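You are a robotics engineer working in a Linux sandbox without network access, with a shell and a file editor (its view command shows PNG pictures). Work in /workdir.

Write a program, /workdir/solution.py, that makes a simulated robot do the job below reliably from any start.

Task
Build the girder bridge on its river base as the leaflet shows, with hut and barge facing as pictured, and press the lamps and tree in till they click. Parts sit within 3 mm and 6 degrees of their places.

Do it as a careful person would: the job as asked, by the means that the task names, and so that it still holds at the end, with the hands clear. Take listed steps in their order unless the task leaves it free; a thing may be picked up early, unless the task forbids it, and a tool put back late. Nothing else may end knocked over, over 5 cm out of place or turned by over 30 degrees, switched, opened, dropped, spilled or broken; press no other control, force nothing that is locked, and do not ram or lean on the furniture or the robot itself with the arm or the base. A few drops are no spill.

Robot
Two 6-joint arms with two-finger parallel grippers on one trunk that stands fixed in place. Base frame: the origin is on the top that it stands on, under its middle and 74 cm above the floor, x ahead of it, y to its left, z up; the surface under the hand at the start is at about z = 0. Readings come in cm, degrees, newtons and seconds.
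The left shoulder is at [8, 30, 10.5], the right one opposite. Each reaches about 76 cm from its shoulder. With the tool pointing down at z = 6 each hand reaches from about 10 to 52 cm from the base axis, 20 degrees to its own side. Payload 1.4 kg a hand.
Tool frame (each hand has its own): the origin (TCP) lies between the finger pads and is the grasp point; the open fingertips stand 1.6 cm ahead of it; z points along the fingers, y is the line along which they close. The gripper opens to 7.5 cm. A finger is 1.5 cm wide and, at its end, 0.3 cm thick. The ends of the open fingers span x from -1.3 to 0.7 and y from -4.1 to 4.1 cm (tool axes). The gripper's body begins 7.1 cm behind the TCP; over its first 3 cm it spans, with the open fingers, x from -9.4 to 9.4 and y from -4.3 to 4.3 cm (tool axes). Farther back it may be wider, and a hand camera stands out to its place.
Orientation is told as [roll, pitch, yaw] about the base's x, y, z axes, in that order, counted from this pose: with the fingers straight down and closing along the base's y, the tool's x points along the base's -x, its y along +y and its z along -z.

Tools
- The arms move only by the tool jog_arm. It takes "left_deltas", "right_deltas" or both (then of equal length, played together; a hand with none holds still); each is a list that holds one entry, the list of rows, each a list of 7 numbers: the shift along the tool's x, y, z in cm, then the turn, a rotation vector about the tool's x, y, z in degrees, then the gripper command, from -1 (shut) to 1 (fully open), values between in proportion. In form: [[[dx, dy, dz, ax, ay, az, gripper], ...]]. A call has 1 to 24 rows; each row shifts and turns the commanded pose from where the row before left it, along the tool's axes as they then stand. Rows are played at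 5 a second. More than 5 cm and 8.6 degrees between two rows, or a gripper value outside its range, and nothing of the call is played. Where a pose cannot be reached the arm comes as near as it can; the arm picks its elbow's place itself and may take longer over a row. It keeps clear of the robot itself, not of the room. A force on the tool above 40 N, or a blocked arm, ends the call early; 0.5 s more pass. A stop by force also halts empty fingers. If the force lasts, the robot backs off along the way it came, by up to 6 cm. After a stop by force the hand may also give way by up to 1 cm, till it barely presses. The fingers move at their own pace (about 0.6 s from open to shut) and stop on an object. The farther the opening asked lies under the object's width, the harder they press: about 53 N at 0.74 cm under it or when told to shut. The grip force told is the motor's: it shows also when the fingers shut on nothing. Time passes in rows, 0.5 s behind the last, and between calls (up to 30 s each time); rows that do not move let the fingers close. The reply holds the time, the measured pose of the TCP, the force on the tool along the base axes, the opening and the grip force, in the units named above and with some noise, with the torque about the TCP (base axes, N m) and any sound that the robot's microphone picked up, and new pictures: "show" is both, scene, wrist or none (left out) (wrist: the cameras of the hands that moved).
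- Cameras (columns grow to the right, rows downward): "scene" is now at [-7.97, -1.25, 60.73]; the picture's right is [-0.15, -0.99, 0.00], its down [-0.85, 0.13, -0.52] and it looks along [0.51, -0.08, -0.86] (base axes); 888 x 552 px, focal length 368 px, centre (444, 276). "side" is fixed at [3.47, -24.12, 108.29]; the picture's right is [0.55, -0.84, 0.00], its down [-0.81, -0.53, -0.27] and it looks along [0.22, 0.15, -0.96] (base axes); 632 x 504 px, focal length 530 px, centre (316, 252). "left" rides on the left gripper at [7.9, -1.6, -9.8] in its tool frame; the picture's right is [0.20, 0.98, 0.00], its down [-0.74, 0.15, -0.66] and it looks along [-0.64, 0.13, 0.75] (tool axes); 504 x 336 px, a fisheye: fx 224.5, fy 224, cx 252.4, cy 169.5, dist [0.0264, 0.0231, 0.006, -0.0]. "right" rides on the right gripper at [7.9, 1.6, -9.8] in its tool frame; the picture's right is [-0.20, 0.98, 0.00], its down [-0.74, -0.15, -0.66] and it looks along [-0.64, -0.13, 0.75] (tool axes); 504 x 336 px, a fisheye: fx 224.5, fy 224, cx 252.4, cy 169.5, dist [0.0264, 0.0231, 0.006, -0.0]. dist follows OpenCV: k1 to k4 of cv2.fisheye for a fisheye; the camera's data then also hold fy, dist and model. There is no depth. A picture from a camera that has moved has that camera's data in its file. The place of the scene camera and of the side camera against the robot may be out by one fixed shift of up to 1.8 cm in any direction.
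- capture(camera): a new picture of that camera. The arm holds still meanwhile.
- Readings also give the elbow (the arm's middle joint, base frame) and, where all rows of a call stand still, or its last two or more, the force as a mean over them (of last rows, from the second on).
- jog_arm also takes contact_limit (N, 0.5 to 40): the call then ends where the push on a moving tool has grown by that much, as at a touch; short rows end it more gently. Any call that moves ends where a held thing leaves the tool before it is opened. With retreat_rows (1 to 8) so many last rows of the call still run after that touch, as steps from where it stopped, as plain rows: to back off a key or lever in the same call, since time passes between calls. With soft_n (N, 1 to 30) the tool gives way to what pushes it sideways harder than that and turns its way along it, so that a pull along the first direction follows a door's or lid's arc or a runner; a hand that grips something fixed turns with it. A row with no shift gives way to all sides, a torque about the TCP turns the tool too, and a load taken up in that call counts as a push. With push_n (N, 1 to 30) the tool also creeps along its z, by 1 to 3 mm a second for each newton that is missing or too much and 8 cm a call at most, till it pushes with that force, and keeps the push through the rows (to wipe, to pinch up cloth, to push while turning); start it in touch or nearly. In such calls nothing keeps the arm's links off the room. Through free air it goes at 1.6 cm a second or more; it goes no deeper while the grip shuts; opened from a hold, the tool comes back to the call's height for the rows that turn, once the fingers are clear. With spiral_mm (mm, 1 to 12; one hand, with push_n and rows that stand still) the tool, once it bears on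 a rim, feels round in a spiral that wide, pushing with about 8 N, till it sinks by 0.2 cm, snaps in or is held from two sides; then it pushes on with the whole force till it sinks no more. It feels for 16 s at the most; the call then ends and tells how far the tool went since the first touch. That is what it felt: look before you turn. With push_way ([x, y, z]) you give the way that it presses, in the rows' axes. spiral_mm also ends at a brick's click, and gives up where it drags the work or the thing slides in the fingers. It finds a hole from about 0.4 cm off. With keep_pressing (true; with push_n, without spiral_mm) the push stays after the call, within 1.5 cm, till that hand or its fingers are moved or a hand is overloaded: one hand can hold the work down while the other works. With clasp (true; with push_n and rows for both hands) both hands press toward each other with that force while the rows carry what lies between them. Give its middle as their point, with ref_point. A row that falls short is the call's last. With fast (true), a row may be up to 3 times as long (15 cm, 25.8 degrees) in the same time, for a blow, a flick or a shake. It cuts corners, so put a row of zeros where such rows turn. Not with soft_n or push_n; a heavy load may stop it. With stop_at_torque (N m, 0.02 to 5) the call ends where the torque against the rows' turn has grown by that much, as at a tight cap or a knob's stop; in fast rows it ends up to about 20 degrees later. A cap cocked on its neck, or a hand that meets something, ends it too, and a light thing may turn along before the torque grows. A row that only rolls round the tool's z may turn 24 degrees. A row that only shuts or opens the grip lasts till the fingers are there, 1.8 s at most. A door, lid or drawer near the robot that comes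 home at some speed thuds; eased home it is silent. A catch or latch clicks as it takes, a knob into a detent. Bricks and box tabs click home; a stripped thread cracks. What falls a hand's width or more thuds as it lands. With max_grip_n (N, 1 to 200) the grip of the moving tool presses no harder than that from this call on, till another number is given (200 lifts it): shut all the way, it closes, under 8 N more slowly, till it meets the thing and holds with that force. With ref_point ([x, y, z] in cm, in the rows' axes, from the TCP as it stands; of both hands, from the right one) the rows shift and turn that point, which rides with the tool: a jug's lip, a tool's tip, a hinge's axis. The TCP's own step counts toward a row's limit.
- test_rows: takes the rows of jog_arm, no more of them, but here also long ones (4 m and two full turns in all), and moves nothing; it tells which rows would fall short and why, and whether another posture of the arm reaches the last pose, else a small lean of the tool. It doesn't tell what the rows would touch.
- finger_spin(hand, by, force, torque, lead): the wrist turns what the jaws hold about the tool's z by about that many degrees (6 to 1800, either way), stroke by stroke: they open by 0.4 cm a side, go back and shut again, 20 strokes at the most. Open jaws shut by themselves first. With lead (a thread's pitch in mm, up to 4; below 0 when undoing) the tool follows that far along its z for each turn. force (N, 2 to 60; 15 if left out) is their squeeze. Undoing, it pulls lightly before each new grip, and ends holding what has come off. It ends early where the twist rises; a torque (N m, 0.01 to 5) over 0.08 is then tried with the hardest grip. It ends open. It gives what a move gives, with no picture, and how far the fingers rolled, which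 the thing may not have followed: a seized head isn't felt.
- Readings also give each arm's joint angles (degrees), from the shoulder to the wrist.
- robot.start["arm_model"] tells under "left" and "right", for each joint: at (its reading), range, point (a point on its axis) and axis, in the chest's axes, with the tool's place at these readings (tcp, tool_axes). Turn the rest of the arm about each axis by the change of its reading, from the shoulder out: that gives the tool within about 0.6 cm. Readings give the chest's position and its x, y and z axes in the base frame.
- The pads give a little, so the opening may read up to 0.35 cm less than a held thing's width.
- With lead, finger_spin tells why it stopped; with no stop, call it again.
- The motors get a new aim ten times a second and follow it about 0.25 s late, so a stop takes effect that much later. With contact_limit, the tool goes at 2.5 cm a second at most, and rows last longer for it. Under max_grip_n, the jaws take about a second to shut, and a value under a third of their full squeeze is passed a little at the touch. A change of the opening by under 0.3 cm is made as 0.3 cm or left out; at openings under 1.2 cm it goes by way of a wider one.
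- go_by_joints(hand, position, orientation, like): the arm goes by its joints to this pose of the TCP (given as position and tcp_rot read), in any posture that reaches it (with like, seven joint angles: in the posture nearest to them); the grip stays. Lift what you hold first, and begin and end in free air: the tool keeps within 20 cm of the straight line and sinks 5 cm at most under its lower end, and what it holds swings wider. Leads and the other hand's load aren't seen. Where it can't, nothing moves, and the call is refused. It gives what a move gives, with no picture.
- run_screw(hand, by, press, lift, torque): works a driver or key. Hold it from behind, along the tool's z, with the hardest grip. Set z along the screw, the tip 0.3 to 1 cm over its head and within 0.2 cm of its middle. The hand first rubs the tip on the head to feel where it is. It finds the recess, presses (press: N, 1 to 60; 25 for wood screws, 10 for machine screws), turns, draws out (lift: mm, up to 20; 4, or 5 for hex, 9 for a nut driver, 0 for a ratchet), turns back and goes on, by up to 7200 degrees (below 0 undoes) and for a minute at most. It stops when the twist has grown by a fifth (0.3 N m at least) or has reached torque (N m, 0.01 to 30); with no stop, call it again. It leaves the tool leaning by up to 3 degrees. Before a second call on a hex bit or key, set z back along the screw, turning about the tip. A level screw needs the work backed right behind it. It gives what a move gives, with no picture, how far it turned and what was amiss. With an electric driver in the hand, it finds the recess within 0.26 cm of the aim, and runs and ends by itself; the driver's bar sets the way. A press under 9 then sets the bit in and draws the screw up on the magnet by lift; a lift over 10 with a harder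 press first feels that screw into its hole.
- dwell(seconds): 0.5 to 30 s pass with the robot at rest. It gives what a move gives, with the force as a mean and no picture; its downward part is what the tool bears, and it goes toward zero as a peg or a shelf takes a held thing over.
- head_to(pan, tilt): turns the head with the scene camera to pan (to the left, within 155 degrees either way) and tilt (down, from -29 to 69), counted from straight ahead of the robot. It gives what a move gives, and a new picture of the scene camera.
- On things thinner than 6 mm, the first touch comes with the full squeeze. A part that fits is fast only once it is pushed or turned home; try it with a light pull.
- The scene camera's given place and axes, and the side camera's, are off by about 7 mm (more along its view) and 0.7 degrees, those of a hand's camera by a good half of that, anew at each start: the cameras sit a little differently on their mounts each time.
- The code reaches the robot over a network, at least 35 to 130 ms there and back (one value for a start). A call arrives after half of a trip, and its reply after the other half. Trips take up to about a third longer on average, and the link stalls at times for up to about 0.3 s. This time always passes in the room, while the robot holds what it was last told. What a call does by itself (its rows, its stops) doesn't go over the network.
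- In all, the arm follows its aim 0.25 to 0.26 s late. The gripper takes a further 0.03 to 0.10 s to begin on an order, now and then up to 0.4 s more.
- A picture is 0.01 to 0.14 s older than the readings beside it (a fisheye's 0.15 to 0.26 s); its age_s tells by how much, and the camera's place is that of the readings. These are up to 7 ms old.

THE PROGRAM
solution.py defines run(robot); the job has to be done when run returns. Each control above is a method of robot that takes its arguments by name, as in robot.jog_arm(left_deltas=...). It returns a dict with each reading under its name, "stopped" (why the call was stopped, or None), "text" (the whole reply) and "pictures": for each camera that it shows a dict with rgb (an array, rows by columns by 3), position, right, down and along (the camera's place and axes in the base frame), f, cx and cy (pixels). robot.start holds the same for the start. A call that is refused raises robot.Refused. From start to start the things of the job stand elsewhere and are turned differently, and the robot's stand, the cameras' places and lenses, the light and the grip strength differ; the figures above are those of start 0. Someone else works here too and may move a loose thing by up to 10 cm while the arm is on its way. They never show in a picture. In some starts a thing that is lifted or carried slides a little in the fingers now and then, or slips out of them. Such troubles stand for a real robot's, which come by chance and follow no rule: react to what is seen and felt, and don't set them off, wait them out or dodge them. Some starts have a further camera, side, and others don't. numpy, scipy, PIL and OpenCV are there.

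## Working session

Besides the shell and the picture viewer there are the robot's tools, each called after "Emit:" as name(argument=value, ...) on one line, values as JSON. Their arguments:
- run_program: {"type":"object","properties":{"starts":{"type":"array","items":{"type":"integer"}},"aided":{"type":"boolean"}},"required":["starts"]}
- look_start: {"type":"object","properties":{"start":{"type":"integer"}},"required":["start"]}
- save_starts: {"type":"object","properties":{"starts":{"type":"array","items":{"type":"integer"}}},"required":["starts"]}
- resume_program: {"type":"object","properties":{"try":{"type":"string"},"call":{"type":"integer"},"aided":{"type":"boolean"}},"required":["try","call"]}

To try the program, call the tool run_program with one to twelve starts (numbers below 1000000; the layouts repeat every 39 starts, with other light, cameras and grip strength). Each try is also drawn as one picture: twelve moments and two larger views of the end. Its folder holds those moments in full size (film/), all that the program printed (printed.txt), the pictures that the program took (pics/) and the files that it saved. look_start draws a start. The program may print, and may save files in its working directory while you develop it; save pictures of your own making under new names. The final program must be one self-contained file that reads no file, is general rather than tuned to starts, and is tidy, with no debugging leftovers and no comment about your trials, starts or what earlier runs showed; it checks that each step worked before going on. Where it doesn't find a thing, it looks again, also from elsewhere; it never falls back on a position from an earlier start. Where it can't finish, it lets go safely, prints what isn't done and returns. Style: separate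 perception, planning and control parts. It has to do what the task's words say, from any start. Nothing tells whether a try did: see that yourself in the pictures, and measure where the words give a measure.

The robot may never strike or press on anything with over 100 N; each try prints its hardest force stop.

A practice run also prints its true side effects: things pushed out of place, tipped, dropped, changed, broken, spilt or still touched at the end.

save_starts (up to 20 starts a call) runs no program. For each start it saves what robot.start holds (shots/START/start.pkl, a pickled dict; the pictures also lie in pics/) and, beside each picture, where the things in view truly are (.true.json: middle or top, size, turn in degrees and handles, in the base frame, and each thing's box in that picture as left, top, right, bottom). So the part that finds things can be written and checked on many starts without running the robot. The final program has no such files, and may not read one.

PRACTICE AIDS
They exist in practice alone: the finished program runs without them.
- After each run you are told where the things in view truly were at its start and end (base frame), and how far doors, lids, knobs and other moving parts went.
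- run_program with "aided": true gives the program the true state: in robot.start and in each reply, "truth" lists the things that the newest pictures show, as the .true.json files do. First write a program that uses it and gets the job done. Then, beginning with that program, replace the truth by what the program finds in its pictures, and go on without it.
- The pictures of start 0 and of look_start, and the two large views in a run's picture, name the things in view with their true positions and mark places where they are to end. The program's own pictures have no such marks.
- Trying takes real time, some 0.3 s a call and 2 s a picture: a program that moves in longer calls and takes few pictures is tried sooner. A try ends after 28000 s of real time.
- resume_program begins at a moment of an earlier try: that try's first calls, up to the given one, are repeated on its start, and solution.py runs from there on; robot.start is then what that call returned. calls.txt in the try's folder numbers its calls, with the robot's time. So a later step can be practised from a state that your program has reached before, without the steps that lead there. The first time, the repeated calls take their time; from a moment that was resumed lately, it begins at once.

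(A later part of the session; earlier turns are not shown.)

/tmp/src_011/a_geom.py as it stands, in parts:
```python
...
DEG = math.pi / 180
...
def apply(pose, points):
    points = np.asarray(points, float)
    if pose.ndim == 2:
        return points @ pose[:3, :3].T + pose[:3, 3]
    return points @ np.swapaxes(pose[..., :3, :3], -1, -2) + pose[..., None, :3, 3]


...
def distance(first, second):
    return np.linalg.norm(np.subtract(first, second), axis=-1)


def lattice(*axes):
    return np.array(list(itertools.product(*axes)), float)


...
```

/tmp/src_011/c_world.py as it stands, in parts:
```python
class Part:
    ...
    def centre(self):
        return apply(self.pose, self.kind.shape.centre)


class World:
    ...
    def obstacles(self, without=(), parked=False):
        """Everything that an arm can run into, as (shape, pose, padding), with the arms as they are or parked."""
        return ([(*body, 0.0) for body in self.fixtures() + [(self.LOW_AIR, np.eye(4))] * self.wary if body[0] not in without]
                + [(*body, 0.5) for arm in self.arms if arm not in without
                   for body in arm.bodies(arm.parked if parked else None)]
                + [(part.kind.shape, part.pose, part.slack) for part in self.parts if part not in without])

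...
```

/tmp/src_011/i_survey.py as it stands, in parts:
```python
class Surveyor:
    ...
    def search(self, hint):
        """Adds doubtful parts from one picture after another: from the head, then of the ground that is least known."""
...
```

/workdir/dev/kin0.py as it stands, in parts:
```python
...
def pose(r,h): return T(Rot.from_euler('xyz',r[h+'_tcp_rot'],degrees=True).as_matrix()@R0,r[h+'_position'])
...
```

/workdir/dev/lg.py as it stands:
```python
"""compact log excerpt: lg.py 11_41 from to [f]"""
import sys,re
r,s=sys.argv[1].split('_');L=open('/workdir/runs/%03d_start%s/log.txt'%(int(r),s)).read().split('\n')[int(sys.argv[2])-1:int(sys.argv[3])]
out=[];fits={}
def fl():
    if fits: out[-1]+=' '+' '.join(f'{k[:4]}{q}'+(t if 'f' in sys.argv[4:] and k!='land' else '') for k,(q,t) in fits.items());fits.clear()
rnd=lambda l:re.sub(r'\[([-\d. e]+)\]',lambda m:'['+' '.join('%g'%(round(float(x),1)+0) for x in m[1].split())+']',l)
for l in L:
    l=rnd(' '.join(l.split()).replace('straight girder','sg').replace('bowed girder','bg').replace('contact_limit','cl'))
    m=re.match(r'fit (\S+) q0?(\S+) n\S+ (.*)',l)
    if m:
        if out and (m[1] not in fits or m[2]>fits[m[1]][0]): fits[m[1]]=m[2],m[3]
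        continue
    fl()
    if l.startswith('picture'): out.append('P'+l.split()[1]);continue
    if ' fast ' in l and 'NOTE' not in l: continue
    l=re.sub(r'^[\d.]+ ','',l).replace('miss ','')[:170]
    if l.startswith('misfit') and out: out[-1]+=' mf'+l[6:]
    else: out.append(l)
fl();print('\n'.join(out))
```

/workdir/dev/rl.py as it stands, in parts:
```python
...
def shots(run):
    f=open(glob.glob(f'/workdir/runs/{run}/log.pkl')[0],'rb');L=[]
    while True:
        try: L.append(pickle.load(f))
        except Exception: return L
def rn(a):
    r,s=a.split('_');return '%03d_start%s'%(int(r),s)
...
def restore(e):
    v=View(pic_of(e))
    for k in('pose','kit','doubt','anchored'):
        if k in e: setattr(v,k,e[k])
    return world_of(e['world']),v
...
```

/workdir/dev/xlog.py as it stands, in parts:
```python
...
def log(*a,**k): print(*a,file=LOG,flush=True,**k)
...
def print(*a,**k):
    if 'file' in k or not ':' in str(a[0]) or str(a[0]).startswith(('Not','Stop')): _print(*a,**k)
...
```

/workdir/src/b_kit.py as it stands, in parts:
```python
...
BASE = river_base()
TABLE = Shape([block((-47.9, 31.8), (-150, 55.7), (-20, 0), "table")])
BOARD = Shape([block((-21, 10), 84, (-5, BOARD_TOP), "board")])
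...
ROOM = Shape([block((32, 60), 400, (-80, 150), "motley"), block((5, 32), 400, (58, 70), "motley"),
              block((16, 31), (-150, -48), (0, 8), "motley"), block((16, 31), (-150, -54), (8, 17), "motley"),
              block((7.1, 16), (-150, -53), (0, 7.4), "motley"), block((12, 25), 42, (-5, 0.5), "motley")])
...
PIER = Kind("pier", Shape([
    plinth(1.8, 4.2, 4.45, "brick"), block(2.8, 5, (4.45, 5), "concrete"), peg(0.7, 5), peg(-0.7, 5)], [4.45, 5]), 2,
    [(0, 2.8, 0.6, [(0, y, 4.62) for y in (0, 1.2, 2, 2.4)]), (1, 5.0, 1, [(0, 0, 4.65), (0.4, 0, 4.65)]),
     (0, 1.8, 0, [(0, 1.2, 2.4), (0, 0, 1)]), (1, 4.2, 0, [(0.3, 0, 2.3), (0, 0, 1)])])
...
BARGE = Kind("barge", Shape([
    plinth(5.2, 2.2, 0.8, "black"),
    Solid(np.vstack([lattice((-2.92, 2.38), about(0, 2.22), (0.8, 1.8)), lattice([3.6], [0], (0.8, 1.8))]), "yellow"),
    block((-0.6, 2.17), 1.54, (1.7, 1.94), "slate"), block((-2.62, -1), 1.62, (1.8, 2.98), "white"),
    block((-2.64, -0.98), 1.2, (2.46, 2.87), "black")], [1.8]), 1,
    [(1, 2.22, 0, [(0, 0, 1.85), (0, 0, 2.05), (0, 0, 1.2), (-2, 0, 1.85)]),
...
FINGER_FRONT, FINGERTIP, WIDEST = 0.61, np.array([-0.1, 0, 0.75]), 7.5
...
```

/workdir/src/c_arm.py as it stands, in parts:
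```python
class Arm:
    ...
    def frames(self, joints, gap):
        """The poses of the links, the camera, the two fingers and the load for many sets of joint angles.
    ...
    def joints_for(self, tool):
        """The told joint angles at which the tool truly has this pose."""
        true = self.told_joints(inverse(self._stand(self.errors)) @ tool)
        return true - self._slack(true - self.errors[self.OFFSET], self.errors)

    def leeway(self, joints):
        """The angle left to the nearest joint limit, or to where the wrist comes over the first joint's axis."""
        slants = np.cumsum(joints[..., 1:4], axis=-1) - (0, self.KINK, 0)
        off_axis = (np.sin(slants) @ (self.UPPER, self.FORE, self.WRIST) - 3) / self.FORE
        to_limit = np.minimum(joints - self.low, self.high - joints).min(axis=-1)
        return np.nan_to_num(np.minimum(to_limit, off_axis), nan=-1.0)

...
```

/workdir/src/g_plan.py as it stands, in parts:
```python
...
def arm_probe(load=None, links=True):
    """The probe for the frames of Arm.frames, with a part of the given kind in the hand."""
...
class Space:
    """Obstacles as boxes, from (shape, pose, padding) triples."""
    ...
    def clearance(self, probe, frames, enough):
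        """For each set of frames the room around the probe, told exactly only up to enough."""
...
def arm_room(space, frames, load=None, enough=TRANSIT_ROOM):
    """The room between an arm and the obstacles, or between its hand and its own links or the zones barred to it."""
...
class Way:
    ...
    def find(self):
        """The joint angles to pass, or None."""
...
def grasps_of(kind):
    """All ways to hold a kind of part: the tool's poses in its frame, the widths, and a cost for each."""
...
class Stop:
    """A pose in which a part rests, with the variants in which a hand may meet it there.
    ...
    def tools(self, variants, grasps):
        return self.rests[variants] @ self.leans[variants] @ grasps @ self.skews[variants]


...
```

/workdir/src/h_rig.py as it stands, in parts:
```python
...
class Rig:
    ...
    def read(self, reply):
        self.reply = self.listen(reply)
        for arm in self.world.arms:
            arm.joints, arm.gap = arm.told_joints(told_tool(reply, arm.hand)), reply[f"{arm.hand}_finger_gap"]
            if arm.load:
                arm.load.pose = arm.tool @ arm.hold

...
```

View /workdir/v/a.png

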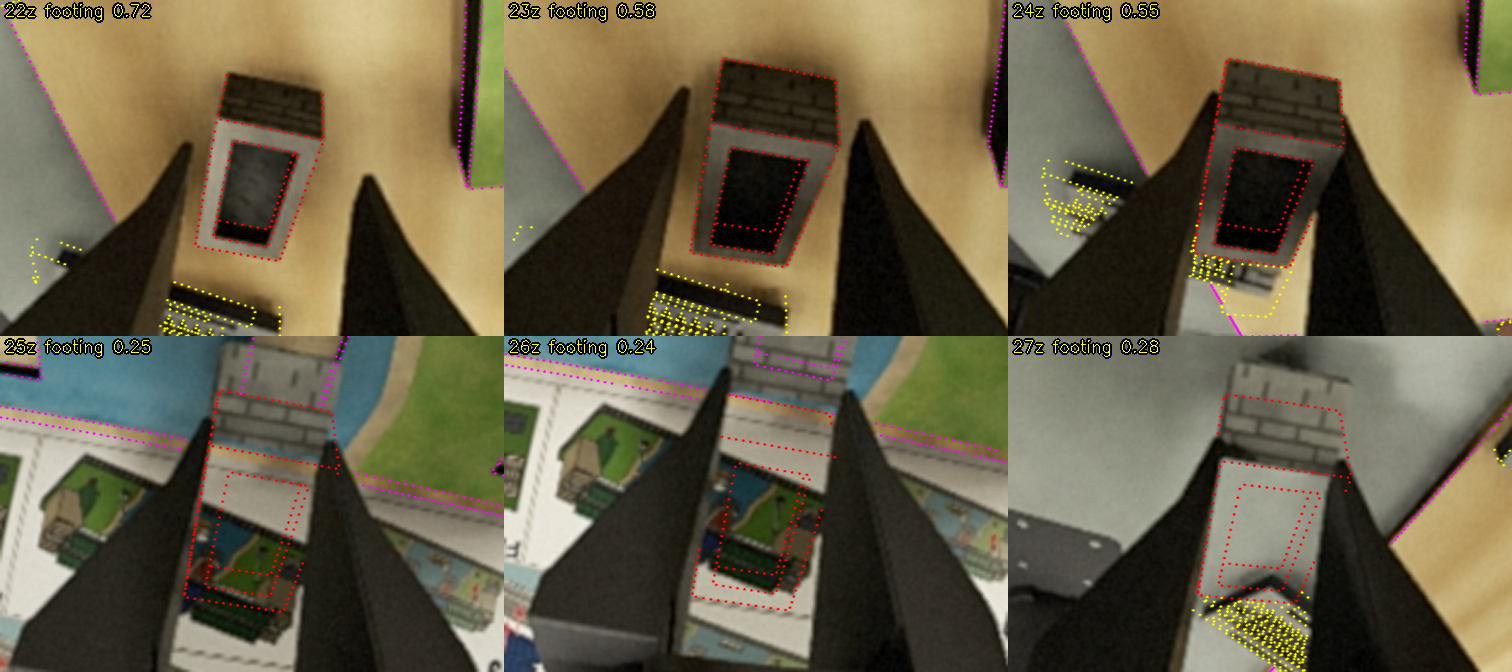

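```bash
cd /workdir/dev; grep -n "PLAN" ../runs/012_start48/log.txt | sed -n '5,6p' | cut -c1-150; sed -n '575,602p' ../runs/012_start48/log.txt | grep -v "fit land" | tr -s ' ' | cut -c1-150; for s in 88 50 57; do n=$(grep -n "has left" ../runs/012_start$s/log.txt | cut -d: -f1); head -$n ../runs/012_start$s/log.txt | grep PLAN | tail -1; sed -n "$((n-7)),$((n+1))p" ../runs/012_start$s/log.txt | grep -v "fit land" | tr -s ' ' | cut -c1-130; done;  python rl.py 12_48:74z,75z,80,82 12_57:85z,86z
```

```text
414:PLAN left pier pier [-17.  -24.5   3.8] t1 1.5 r(t10 w2.8) r(t10 w2.8) t=299
483:PLAN right pier pier [-24.5 -16.2   1.5] t83 17.0 r(t27 w4.2) r(t27 w4.2) r(t33 w5.0) r(t50 w5.0) r(t10 w2.8) r(t10 w2.8) t=335
 fit pier q0.51 n143/0.51 [-0.51 -0.69 0.26 0.1 -0.51 -0.72]
 407.3 r 4 miss [1.18 0.51 1.86] F [-1. -0. 1.] gap 4.19
 picture 75 right cpu 65
 fit pier q0.43 n191/0.43 [-0.4 -0.54 0.14 0.23 0.45 0.68]
 fit pier q0.43 n191/0.43 [-0.4 -0.54 0.14 0.23 0.45 0.68]
 408.6 r 1 miss [ 0.11 -0.61 0.06] F [ 2. -1. 0.] gap 4.19
 409.8 r 0 miss F [-1. 1. 0.] gap 2.7
 412.9 r 11 contact_limit miss [-0.21 -0.38 0.01] F [-0. 1. -1.] gap 2.7
 picture 76 right cpu 65
 fit pier q0.50 n159/0.50 [-0.7 -1.26 0.84 -0.22 0.9 -0.25]
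 fit pier q0.49 n159/0.50 [-0.7 -1.22 0.9 -0.24 0.9 -0.25]
 fit pier q0.49 n159/0.50 [-0.7 -1.23 0.89 -0.23 0.9 -0.25]
 fit pier q0.50 n159/0.50 [-0.71 -1.28 0.83 -0.22 0.9 -0.24]
 fit pier q0.50 n159/0.50 [-0.71 -1.29 0.83 -0.22 0.9 -0.24]
 fit pier q0.50 n159/0.50 [-0.71 -1.29 0.82 -0.22 0.9 -0.24]
 fit pier q0.50 n159/0.50 [-0.7 -1.29 0.82 -0.22 0.9 -0.24]
 fit pier q0.50 n159/0.50 [-0.7 -1.29 0.82 -0.22 0.9 -0.24]
 fit pier q0.50 n159/0.50 [-0.71 -1.29 0.83 -0.22 0.9 -0.24]
 fit pier q0.50 n159/0.50 [-0.71 -1.29 0.83 -0.22 0.9 -0.24]
 fit pier q0.51 n157/0.51 [-0.76 -1.26 0.85 -0.22 0.94 -0.41]
 fit pier q0.51 n155/0.51 [-0.75 -1.29 0.82 -0.21 0.94 -0.33]
 fit pier q0.51 n155/0.51 [-0.75 -1.29 0.82 -0.21 0.94 -0.33]
 SETBACK the pier has left the fingers
 415.6 r 10 fast miss [ 6.59 -41.02 -26.2 ] F [ 0. -1. -3.] gap 0.0 NOTE heard: thud stopped in row 8 (right hand): the held thing left the tool; the 
 416.5 r 0 miss F [1. 0. 1.] gap 0.0
 picture 77 None cpu 66
PLAN None deck [-21.  -28.8   7.4] t8 5.5 held r(t1 w5.9) t=404
 fit deck q0.32 n1291/0.34 [-0.36 0.27 0.68 0.34 0.4 -0.1 ]
 SETBACK the deck has slid in the fingers
 404.5 r 0 miss F [-0. -0. -1.] gap 5.7
 picture 49 right cpu 63
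 fit deck q0.47 n1133/0.56 [-0. 0.01 0.03 0.06 -0.02 0.02]
PLAN None deck [-21. -28.8 7.4] t8 5.5 held r(t1 w5.9) t=404
 SETBACK the deck has left the fingers
 408.4 r 21 fast miss [ 72.96 -234.89 32.69] F [ 0. 1. -0.] gap 0.0 NOTE stopped in row 8 (right hand): the held thing left the to
PLAN tree tree [-23.7  43.4   4.2] t0 1.6 l(t30 w3.2) l(t30 w3.2) t=1270
 fit tree q0.58 n56/0.68 [ 0.58 -0.95 0.76 -0.57 0.26 -0. ]
 1288.3 l 1 miss [ 0.42 0.87 -0.28] F [-1. 0. -1.] gap 4.63
 1290.0 l 0 miss F [-0. 0. -0.] gap 2.79
 1293.1 l 11 contact_limit miss [-0.15 0.65 -0.49] F [ 0. 0. -1.] gap 2.77
 picture 236 left cpu 187
 fit tree q0.58 n49/0.61 [-0.12 -0.78 0.42 -0.88 0.22 0. ]
 SETBACK the tree has left the fingers
 1298.0 l 29 fast miss [ -39.9 165.99 -120.98] F [1. 1. 0.] gap 0.0 NOTE heard: thud stopped in row 17 (left hand): the held thing
PLAN left deck deck [-19.8 -15.4   1.6] t1 2.7 r(t30 w5.8) r(t30 w5.8) t=465
 477.5 r 7 miss [-0.82 -0.88 2.15] F [-0. -0. 1.] gap 7.2
 picture 87 right cpu 87
 fit deck q0.58 n1262/0.60 [-0.3 0.35 -0.13 0.68 -0.22 0.01]
 fit deck q0.58 n1262/0.60 [-0.3 0.35 -0.13 0.69 -0.22 0.01]
 478.9 r 1 miss [-0.09 0.41 1. ] F [-2. -4. 5.] gap 7.2
 480.1 r 0 miss F [ 0. -2. 2.] gap 5.73
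 SETBACK the deck has left the fingers
 481.5 r 12 contact_limit miss [ 0.44 0.22 -39.62] F [-2. 0. -0.] gap 0.0 NOTE stopped in row 5 (right hand): the held thing left 
```

View /workdir/v/a.png

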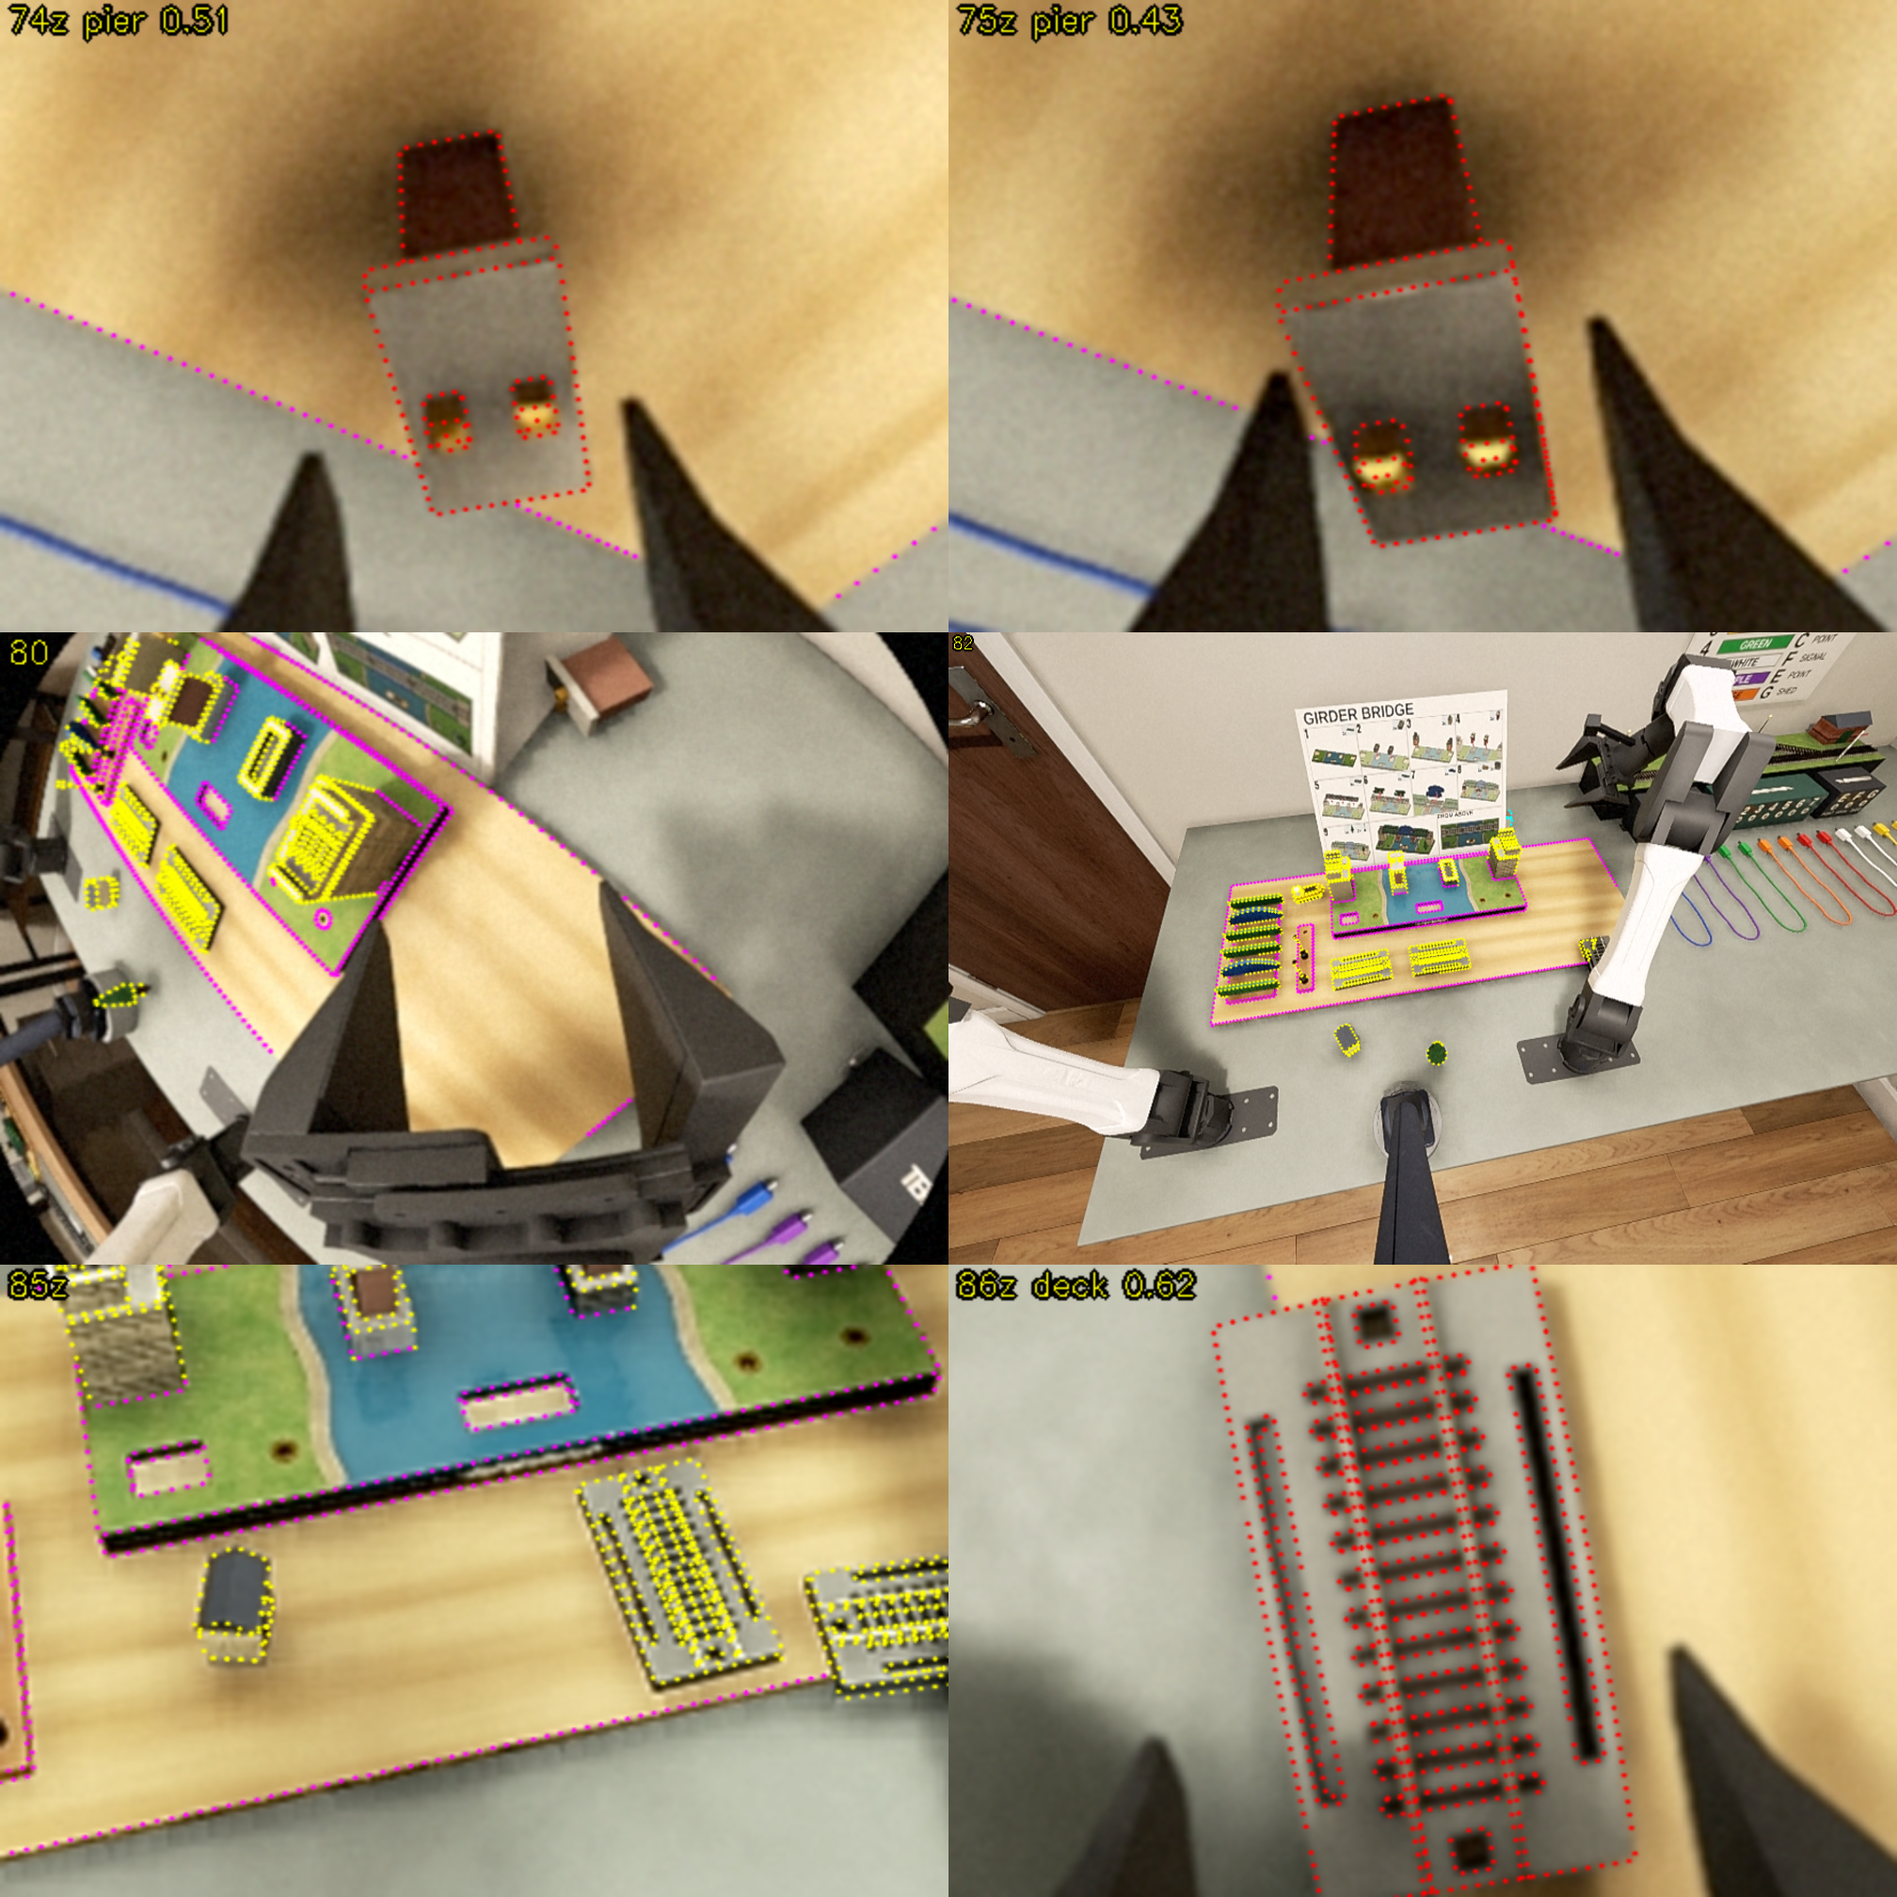

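```bash
cd /workdir/dev; grep -n "PLAN\|SETBACK\|APPRAISE" ../runs/012_start83/log.txt | sed -n '/^15[0-9][0-9]/,$p' | cut -c1-130 | awk 'NR<9'; grep -n "barge" ../runs/012_start83/log.txt | head -3 | cut -c1-100; python lg.py 12_99 1085 1245 | grep -v "^[lr] .* cl \|^[lr] 0" | cut -c1-140 | sed 's/land.[0-9]* //; s/ gap.*//' | head -70; python rl.py 12_83:211,211z 12_99:148z,150z
```

```text
1563:PLAN None hut [-14.2   3.3   2.9] t1 2.9 l(t1 w3.7) l(t0 w3.7) t=1197
1602:  APPRAISE 1 bar -> barge [26.8 34.2  1.5] t1 trust 0.68 lead 2.36
1603:  SETBACK there is no way to bring the part there
1611:  APPRAISE 1 bar -> barge [26.8 33.9  1.5] t0 trust 0.71 lead 2.40
1612:  SETBACK there is no way to bring the part there
1620:  APPRAISE 1 bar -> barge [26.7 34.1  1.5] t1 trust 0.70 lead 2.53
1621:  SETBACK there is no way to bring the part there
1629:  APPRAISE 1 bar -> barge [26.8 34.   1.5] t0 trust 0.62 lead 2.56
59:  FOUND barge [26.7 34.1  1.5] t1 q0.54
103:  APPRAISE 1 bar -> barge [26.6 34.4  1.4] t1 trust 0.62 lead 2.14
1602:  APPRAISE 1 bar -> barge [26.8 34.2  1.5] t1 trust 0.68 lead 2.36
misfit [1 14.5 14.6] [-0.7 0.7 14.6] [-0.4 0 0.5]
r 6 [0 2.4 4.1] F [4 0 4]
P146 sg.44 grou.45 mf [0.6 7 7.2] [0.5 0.6 7.1] [0.8 0.2 -0.1]
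r 3 [-0.5 -0.3 -1] F [1 0 0]
P147 sg.45 grou.48 mf [1 12.5 12.9] [-0.8 -0.8 12.7] [0.2 0.4 0.2]
r 5 [-0.6 1.1 4.6] F [0 -2 5]
P148 sg.46 grou.46 mf [0.2 8.3 8.6] [-0.2 -0.1 8.4] [0.4 0.2 -0.1]
r 4 [-0.3 -1.6 -2.2] F [5 3 2]
P149 sg.45 grou.46 mf [2 8.7 9.5] [-1.9 -0.1 9.1] [-0.5 -0.7 0.2]
r 6 [0.7 0.4 1.9] F [1 1 0]
P150 sg.45 grou.45 mf [0.5 15.3 16.2] [0 0.5 15.8] [-0.7 0.8 0.3]
r 7 [-0.9 2 5] F [4 1 7]
P151 sg.46 grou.43 mf [1.3 8.2 8.7] [1 -0.6 8.5] [0.9 0.4 -0.5]
r 4 [-0.6 -1 -2.3] F [6 2 2]
P152 sg.46 grou.46 mf [1.7 9.2 9.7] [-0.4 -1.7 9.4] [-0.2 -0.4 0.2]
r 7 [0.8 0.4 0.5] F [4 2 2]
P153 sg.43 grou.46 mf [1 14 14.3] [0.3 1 14.1] [-0.3 0.3 0]
r 6 [-0.1 1.6 4.4] F [4 1 5]
P154 sg.46 grou.44 mf [1 7.8 8] [0.9 -0.2 7.9] [0.5 -0.2 -0.2]
r 5 [0 -0.7 -1] F [-1 -1 -1]
P155 sg.42 grou.46 mf [0.8 11.2 11.3] [-0.3 -0.8 11.2] [-0.7 0 0]
r 5 [1.7 4.3 4.8] F [2 0 4]
P156 sg.41 grou.46 mf [3.9 8.4 9.5] [1.5 3.9 8.9] [0 0.9 0.5]
r 6 [-1 -1.2 -1.9] F [6 3 2]
P157 sg.45 grou.44 mf [2.3 9.8 10.2] [-2.2 -0.1 10] [0.4 -0.4 -0.1]
r 7 [0 -0.2 0.2] F [5 3 2]
P158 sg.42 grou.42 mf [1 13.3 13.4] [-0.4 -1 13.4] [-1.1 0 -0.2]
r 6 [-0.6 1.6 4.4] F [4 1 7]
P159 sg.46 grou.43 mf [1.1 8.2 8.6] [0.9 -1.1 8.4] [1.1 0.3 -0.1]
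r 5 [-1.1 -1 -1.2] F [5 2 2]
P160 sg.42 grou.46 mf [2 10.5 10.7] [-1.2 -2 10.6] [-0.8 -0.2 0.2]
r 5 [0.2 -0.1 0.4] F [5 2 1]
P161 sg.43 grou.45 mf [0.6 13.2 13.5] [0.5 -0.1 13.3] [0.7 -0.3 -0.1]
r 6 [1.4 2.1 4.6] F [4 2 5]
P162 sg.41 grou.44 mf [3.2 8 8.4] [0.7 3.2 8.2] [0.6 0.3 0]
SETBACK the sg does not go in
P163 land.62
```

View /workdir/v/a.png

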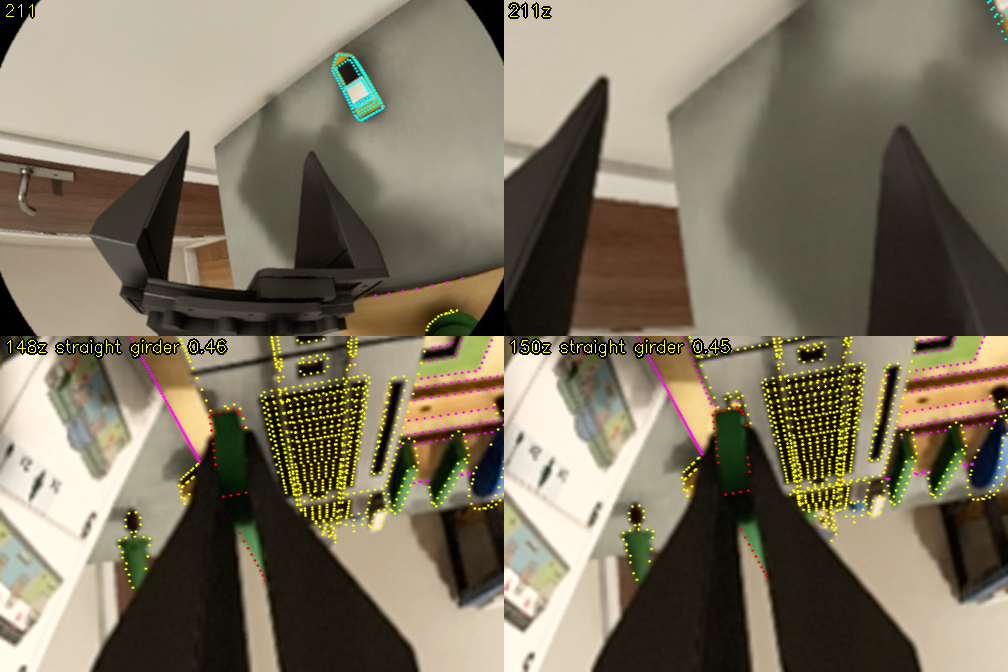

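```bash
cd /workdir/dev; cat > gs.py <<'E'
"""descents per insertion"""
import re,glob,sys
for d in sorted(glob.glob('/workdir/runs/%s_start*'%sys.argv[1])):
    T=open(d+'/log.txt').read();out=[]
    for B in T.split('\nPLAN ')[1:]:
        h=B.split('\n')[0]
        if not re.search(sys.argv[2],h.split('[')[0]) : continue
        B=B[B.find('misfit'):];n=len(re.findall('contact_limit',B));m=re.findall(r'misfit \[(.*?)\]',B)
        if not m: continue
        st=re.findall(r'[lr]\*?\(t(\d+)',h);name=''.join(w[0] for w in h.split()[:2])
        out.append('%s%s t%s:%s'%(name,'*'*(h.count('*')//2),st[-1],'%.0f'%float(m[-1].split()[1])+(' X%d'%n if n else '')))
    print(d[-3:],' | '.join(out))
E
python gs.py 012 girder; cat > t62.py <<'E'
from rl import *
np.set_printoptions(precision=1)
def why(w,p,n=6):
  g=Stop(p.kind,p.pose,skew=True);G,W,C=grasps_of(p.kind)
  for a in w.arms:
    sp=Space(w.obstacles([a,p],parked=True));I=lattice(range(len(g.rests)),range(len(G))).astype(int);T=g.tools(I[:,0],G[I[:,1]])
    J=a.joints_for(T);lee=a.leeway(J)/DEG;ok=np.flatnonzero(lee>-8)
    if not len(ok): continue
    F=a.frames(J[ok],W[I[ok,1]]+g.spares[I[ok,0]]);room=arm_room(sp,F)
    print(a.hand,(lee>1.5).sum(),distance(p.centre[:2],(a.stand@a.foot)[:2,3]),np.degrees(np.arctan2(p.pose[1,0],p.pose[0,0])))
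    for k in np.argsort(-np.minimum(lee[ok]-1.5,room*6))[:n]:
        i=ok[k];ob=min(w.obstacles([a,p],parked=True),key=lambda o:Space([o]).clearance(arm_probe(),F[[k]],2)[0])
        print('  lee %.1f room %.2f t%.0f'%(lee[i],room[k],np.degrees(np.arccos(-T[i,2,2]))),J[i]/DEG,I[i,0],apply(G[I[i,1]],FINGERTIP),[n for n in 'LEAFLET TABLE ROOM BOARD BASE'.split() if globals()[n] is ob[0]])
if __name__=='__main__':
  w,v=restore(shots(rn('12_83'))[212]);p=[p for p in w.parts if p.kind is BARGE][0];w.wary=False;why(w,p)
  w,v=restore(shots(rn('12_48'))[84]);p=[p for p in w.parts if p.kind is PIER and not p.seat][0];w.wary=False;why(w,p,3)
E
python t62.py
```

```text
t42 rl t4:1 | fl t0:0 | rr t11:0 | fr t11:1 | rm t11:1 | fm t11:1
t46 rl t10:0 | fl t0:0 | rr t30:0 | fr t20:1 X3 | rm t20:1 | fm t30:2
t48 rl t20:1 | fl t11:-0
t50 rl t20:2 | fl t4:0 | rr t31:4 X2 | fr t30:0 | rm t20:-0 | fm t20:1
t57 rl t20:1 | fl t20:0 | rr t40:1 | fr* t30:1 | rm t30:1 | fm t40:1
t80 rl t4:2 | fl t11:-0 | rr t10:1 | fr t30:7 X8 | fr t29:1 | rm t11:1 | fm t20:-1
t83 rl t4:0 | fl t4:0 | rr t7:1 | fr t11:0 | rm t11:1 | fm t11:1
t88 rl t20:1 | fl t4:0 | rr t31:7 X8 | rr t30:1 | fr t30:2 X6 | rm t20:1 | fm t20:1
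t92 rl t30:2 | fl t20:1 | rr t22:0 | fr* t30:1 | rm t30:1 | fm t40:7 X8 | fm t40:1
t99 rl t30:8 X8 | rl t29:8 X8 | rl t29:9 X8 | rl* t70:14 X1 | rl* t30:1 | fl t11:0 | rr t40:-0 | fr t40:5 X3 | fr t42:2 | rm t40:0 | fm t40:0
left 566 69.47198960145657 0.1987503370821075
  lee 0.6 room -0.21 t52 [25.2 70.  32.1 27.5  9.  38.7] 5 [0.  0.  1.9] ['TABLE']
  lee 0.1 room -0.01 t52 [25.2 70.1 31.6 28.   9.  38.7] 5 [0. 0. 2.] ['TABLE']
  lee 9.2 room -0.25 t52 [28.8 65.2 40.7 24.1 11.9  1.1] 4 [-2.   0.   1.9] ['BOARD']
  lee 3.2 room -0.49 t51 [29.2 67.8 34.7 31.3 22.6 42.4] 2 [-2.   0.   1.9] ['BOARD']
  lee 17.5 room -0.58 t52 [26.  61.4 49.  19.3  9.7 39.2] 5 [-2.   0.   1.9] ['BOARD']
  lee 12.3 room -0.76 t52 [27.4 63.6 43.8 22.4 10.7 20.1] 3 [-2.   0.   1.9] ['BOARD']
right 1337 57.25511882215502 -22.401136938719066
  lee 14.5 room -0.54 t22 [-6.7 56.2 46.  52.4 -4.6 32. ] 5 [0.3 0.  2.3] ['LEAFLET']
  lee -2.2 room -0.64 t22 [-5.6 65.1 29.3 60.1 -4.2 13.1] 3 [0. 0. 1.] ['TABLE']
  lee 2.2 room -0.86 t19 [-3.2 61.8 33.7 62.   7.2 35.4] 2 [0.3 0.  2.3] ['LEAFLET']
```

```bash
cd /workdir/dev; cat > t63.py <<'E'
import re,glob,sys,numpy as np
np.set_printoptions(precision=1,suppress=True)
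A=[]
for d in sorted(glob.glob('/workdir/runs/%s_start*'%sys.argv[1])):
    T=open(d+'/log.txt').read()
    for B in T.split('\nPLAN ')[1:]:
        h=B.split('\n')[0]
        if 'girder' not in h.split('[')[0] or 'misfit' not in B: continue
        p=re.findall(r'picture (\d+)',B[:B.find('misfit')])[-1];B=B[B.find('misfit'):];R=[]
        for S in B.split('contact_limit'):
            m=re.findall(r'misfit (.*)',S)
            if m: R.append(np.array(re.findall(r'-?\d+\.\d*',m[-1]),float))
        if len(R)>1: print(d[-2:],h[:11],h.split()[-3],p,' '.join('(%.0f,%.0f,z%.0f,w%.1f)'%(r[3],r[4],r[5],r[8]) for r in R))
        if R[-1][5]<5: A.append(R[-1])
A=np.array(A);print(A.mean(0),A.std(0),np.abs(A).max(0))
E
python t63.py 012; python rl.py 12_80:139z,141z,157z 12_88:171z,190z,204z
```

```text
46 front right l(t20 157 (-0,-1,z8,w-0.3) (1,-0,z8,w-0.4) (1,-3,z9,w0.1) (-1,-0,z1,w0.1)
50 rear right  l(t31 146 (0,-2,z9,w-0.0) (2,-1,z8,w0.1) (3,-0,z4,w-0.5)
80 front right l(t30 135 (0,-1,z8,w0.1) (-1,1,z7,w-0.6) (-0,-0,z9,w0.3) (1,-0,z9,w0.4) (-0,0,z8,w0.6) (-1,-2,z9,w0.2) (0,-0,z7,w-0.2)
88 rear right  l(t31 164 (-0,-1,z8,w-0.3) (1,-0,z8,w0.5) (-0,-0,z8,w-0.0) (2,-1,z7,w0.1) (1,-0,z8,w0.2) (2,-2,z10,w0.1) (-1,-0,z7,w0.1)
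88 front right l(t30 200 (1,-0,z10,w0.1) (1,-1,z10,w-0.5) (1,-1,z10,w-0.1) (1,0,z10,w-0.4) (-0,0,z9,w-0.5) (1,-2,z11,w0.2) (2,-1,z3,w-0.2)
92 front middl r(t40 154 (-0,3,z7,w-0.1) (-1,3,z7,w0.2) (0,-0,z8,w-0.3) (-2,6,z6,w-0.1) (-0,1,z7,w-0.0) (-0,1,z9,w-0.2) (1,1,z7,w-0.3)
99 rear left s r(t30 144 (0,1,z7,w-0.1) (-0,-0,z8,w-0.1) (1,-1,z8,w-0.5) (1,-0,z8,w-0.2) (1,4,z9,w0.5) (1,-1,z8,w-0.1) (1,3,z8,w-0.0)
99 rear left s r(t29 165 (0,0,z8,w-0.6) (-0,0,z8,w0.0) (0,-1,z8,w-0.1) (1,-0,z8,w-0.2) (2,4,z9,w-0.1) (1,0,z9,w-0.3) (2,2,z8,w-0.3)
99 rear left s r(t29 189 (0,-0,z8,w-0.4) (0,-0,z8,w0.1) (1,-0,z8,w-0.1) (1,-0,z8,w0.1) (1,4,z9,w0.3) (0,0,z8,w-0.1) (1,3,z9,w0.5)
99 front right r(t40 255 (2,0,z9,w-0.9) (-2,2,z7,w0.3) (-0,1,z6,w-0.3)
[ 0.8  0.8  1.3  0.2 -0.1  1.  -0.   0.1 -0. ] [0.5 0.8 1.  0.7 0.6 0.8 0.5 0.6 0.3] [3.4 3.7 4.8 3.  1.7 4.2 1.2 1.9 1.3]
```

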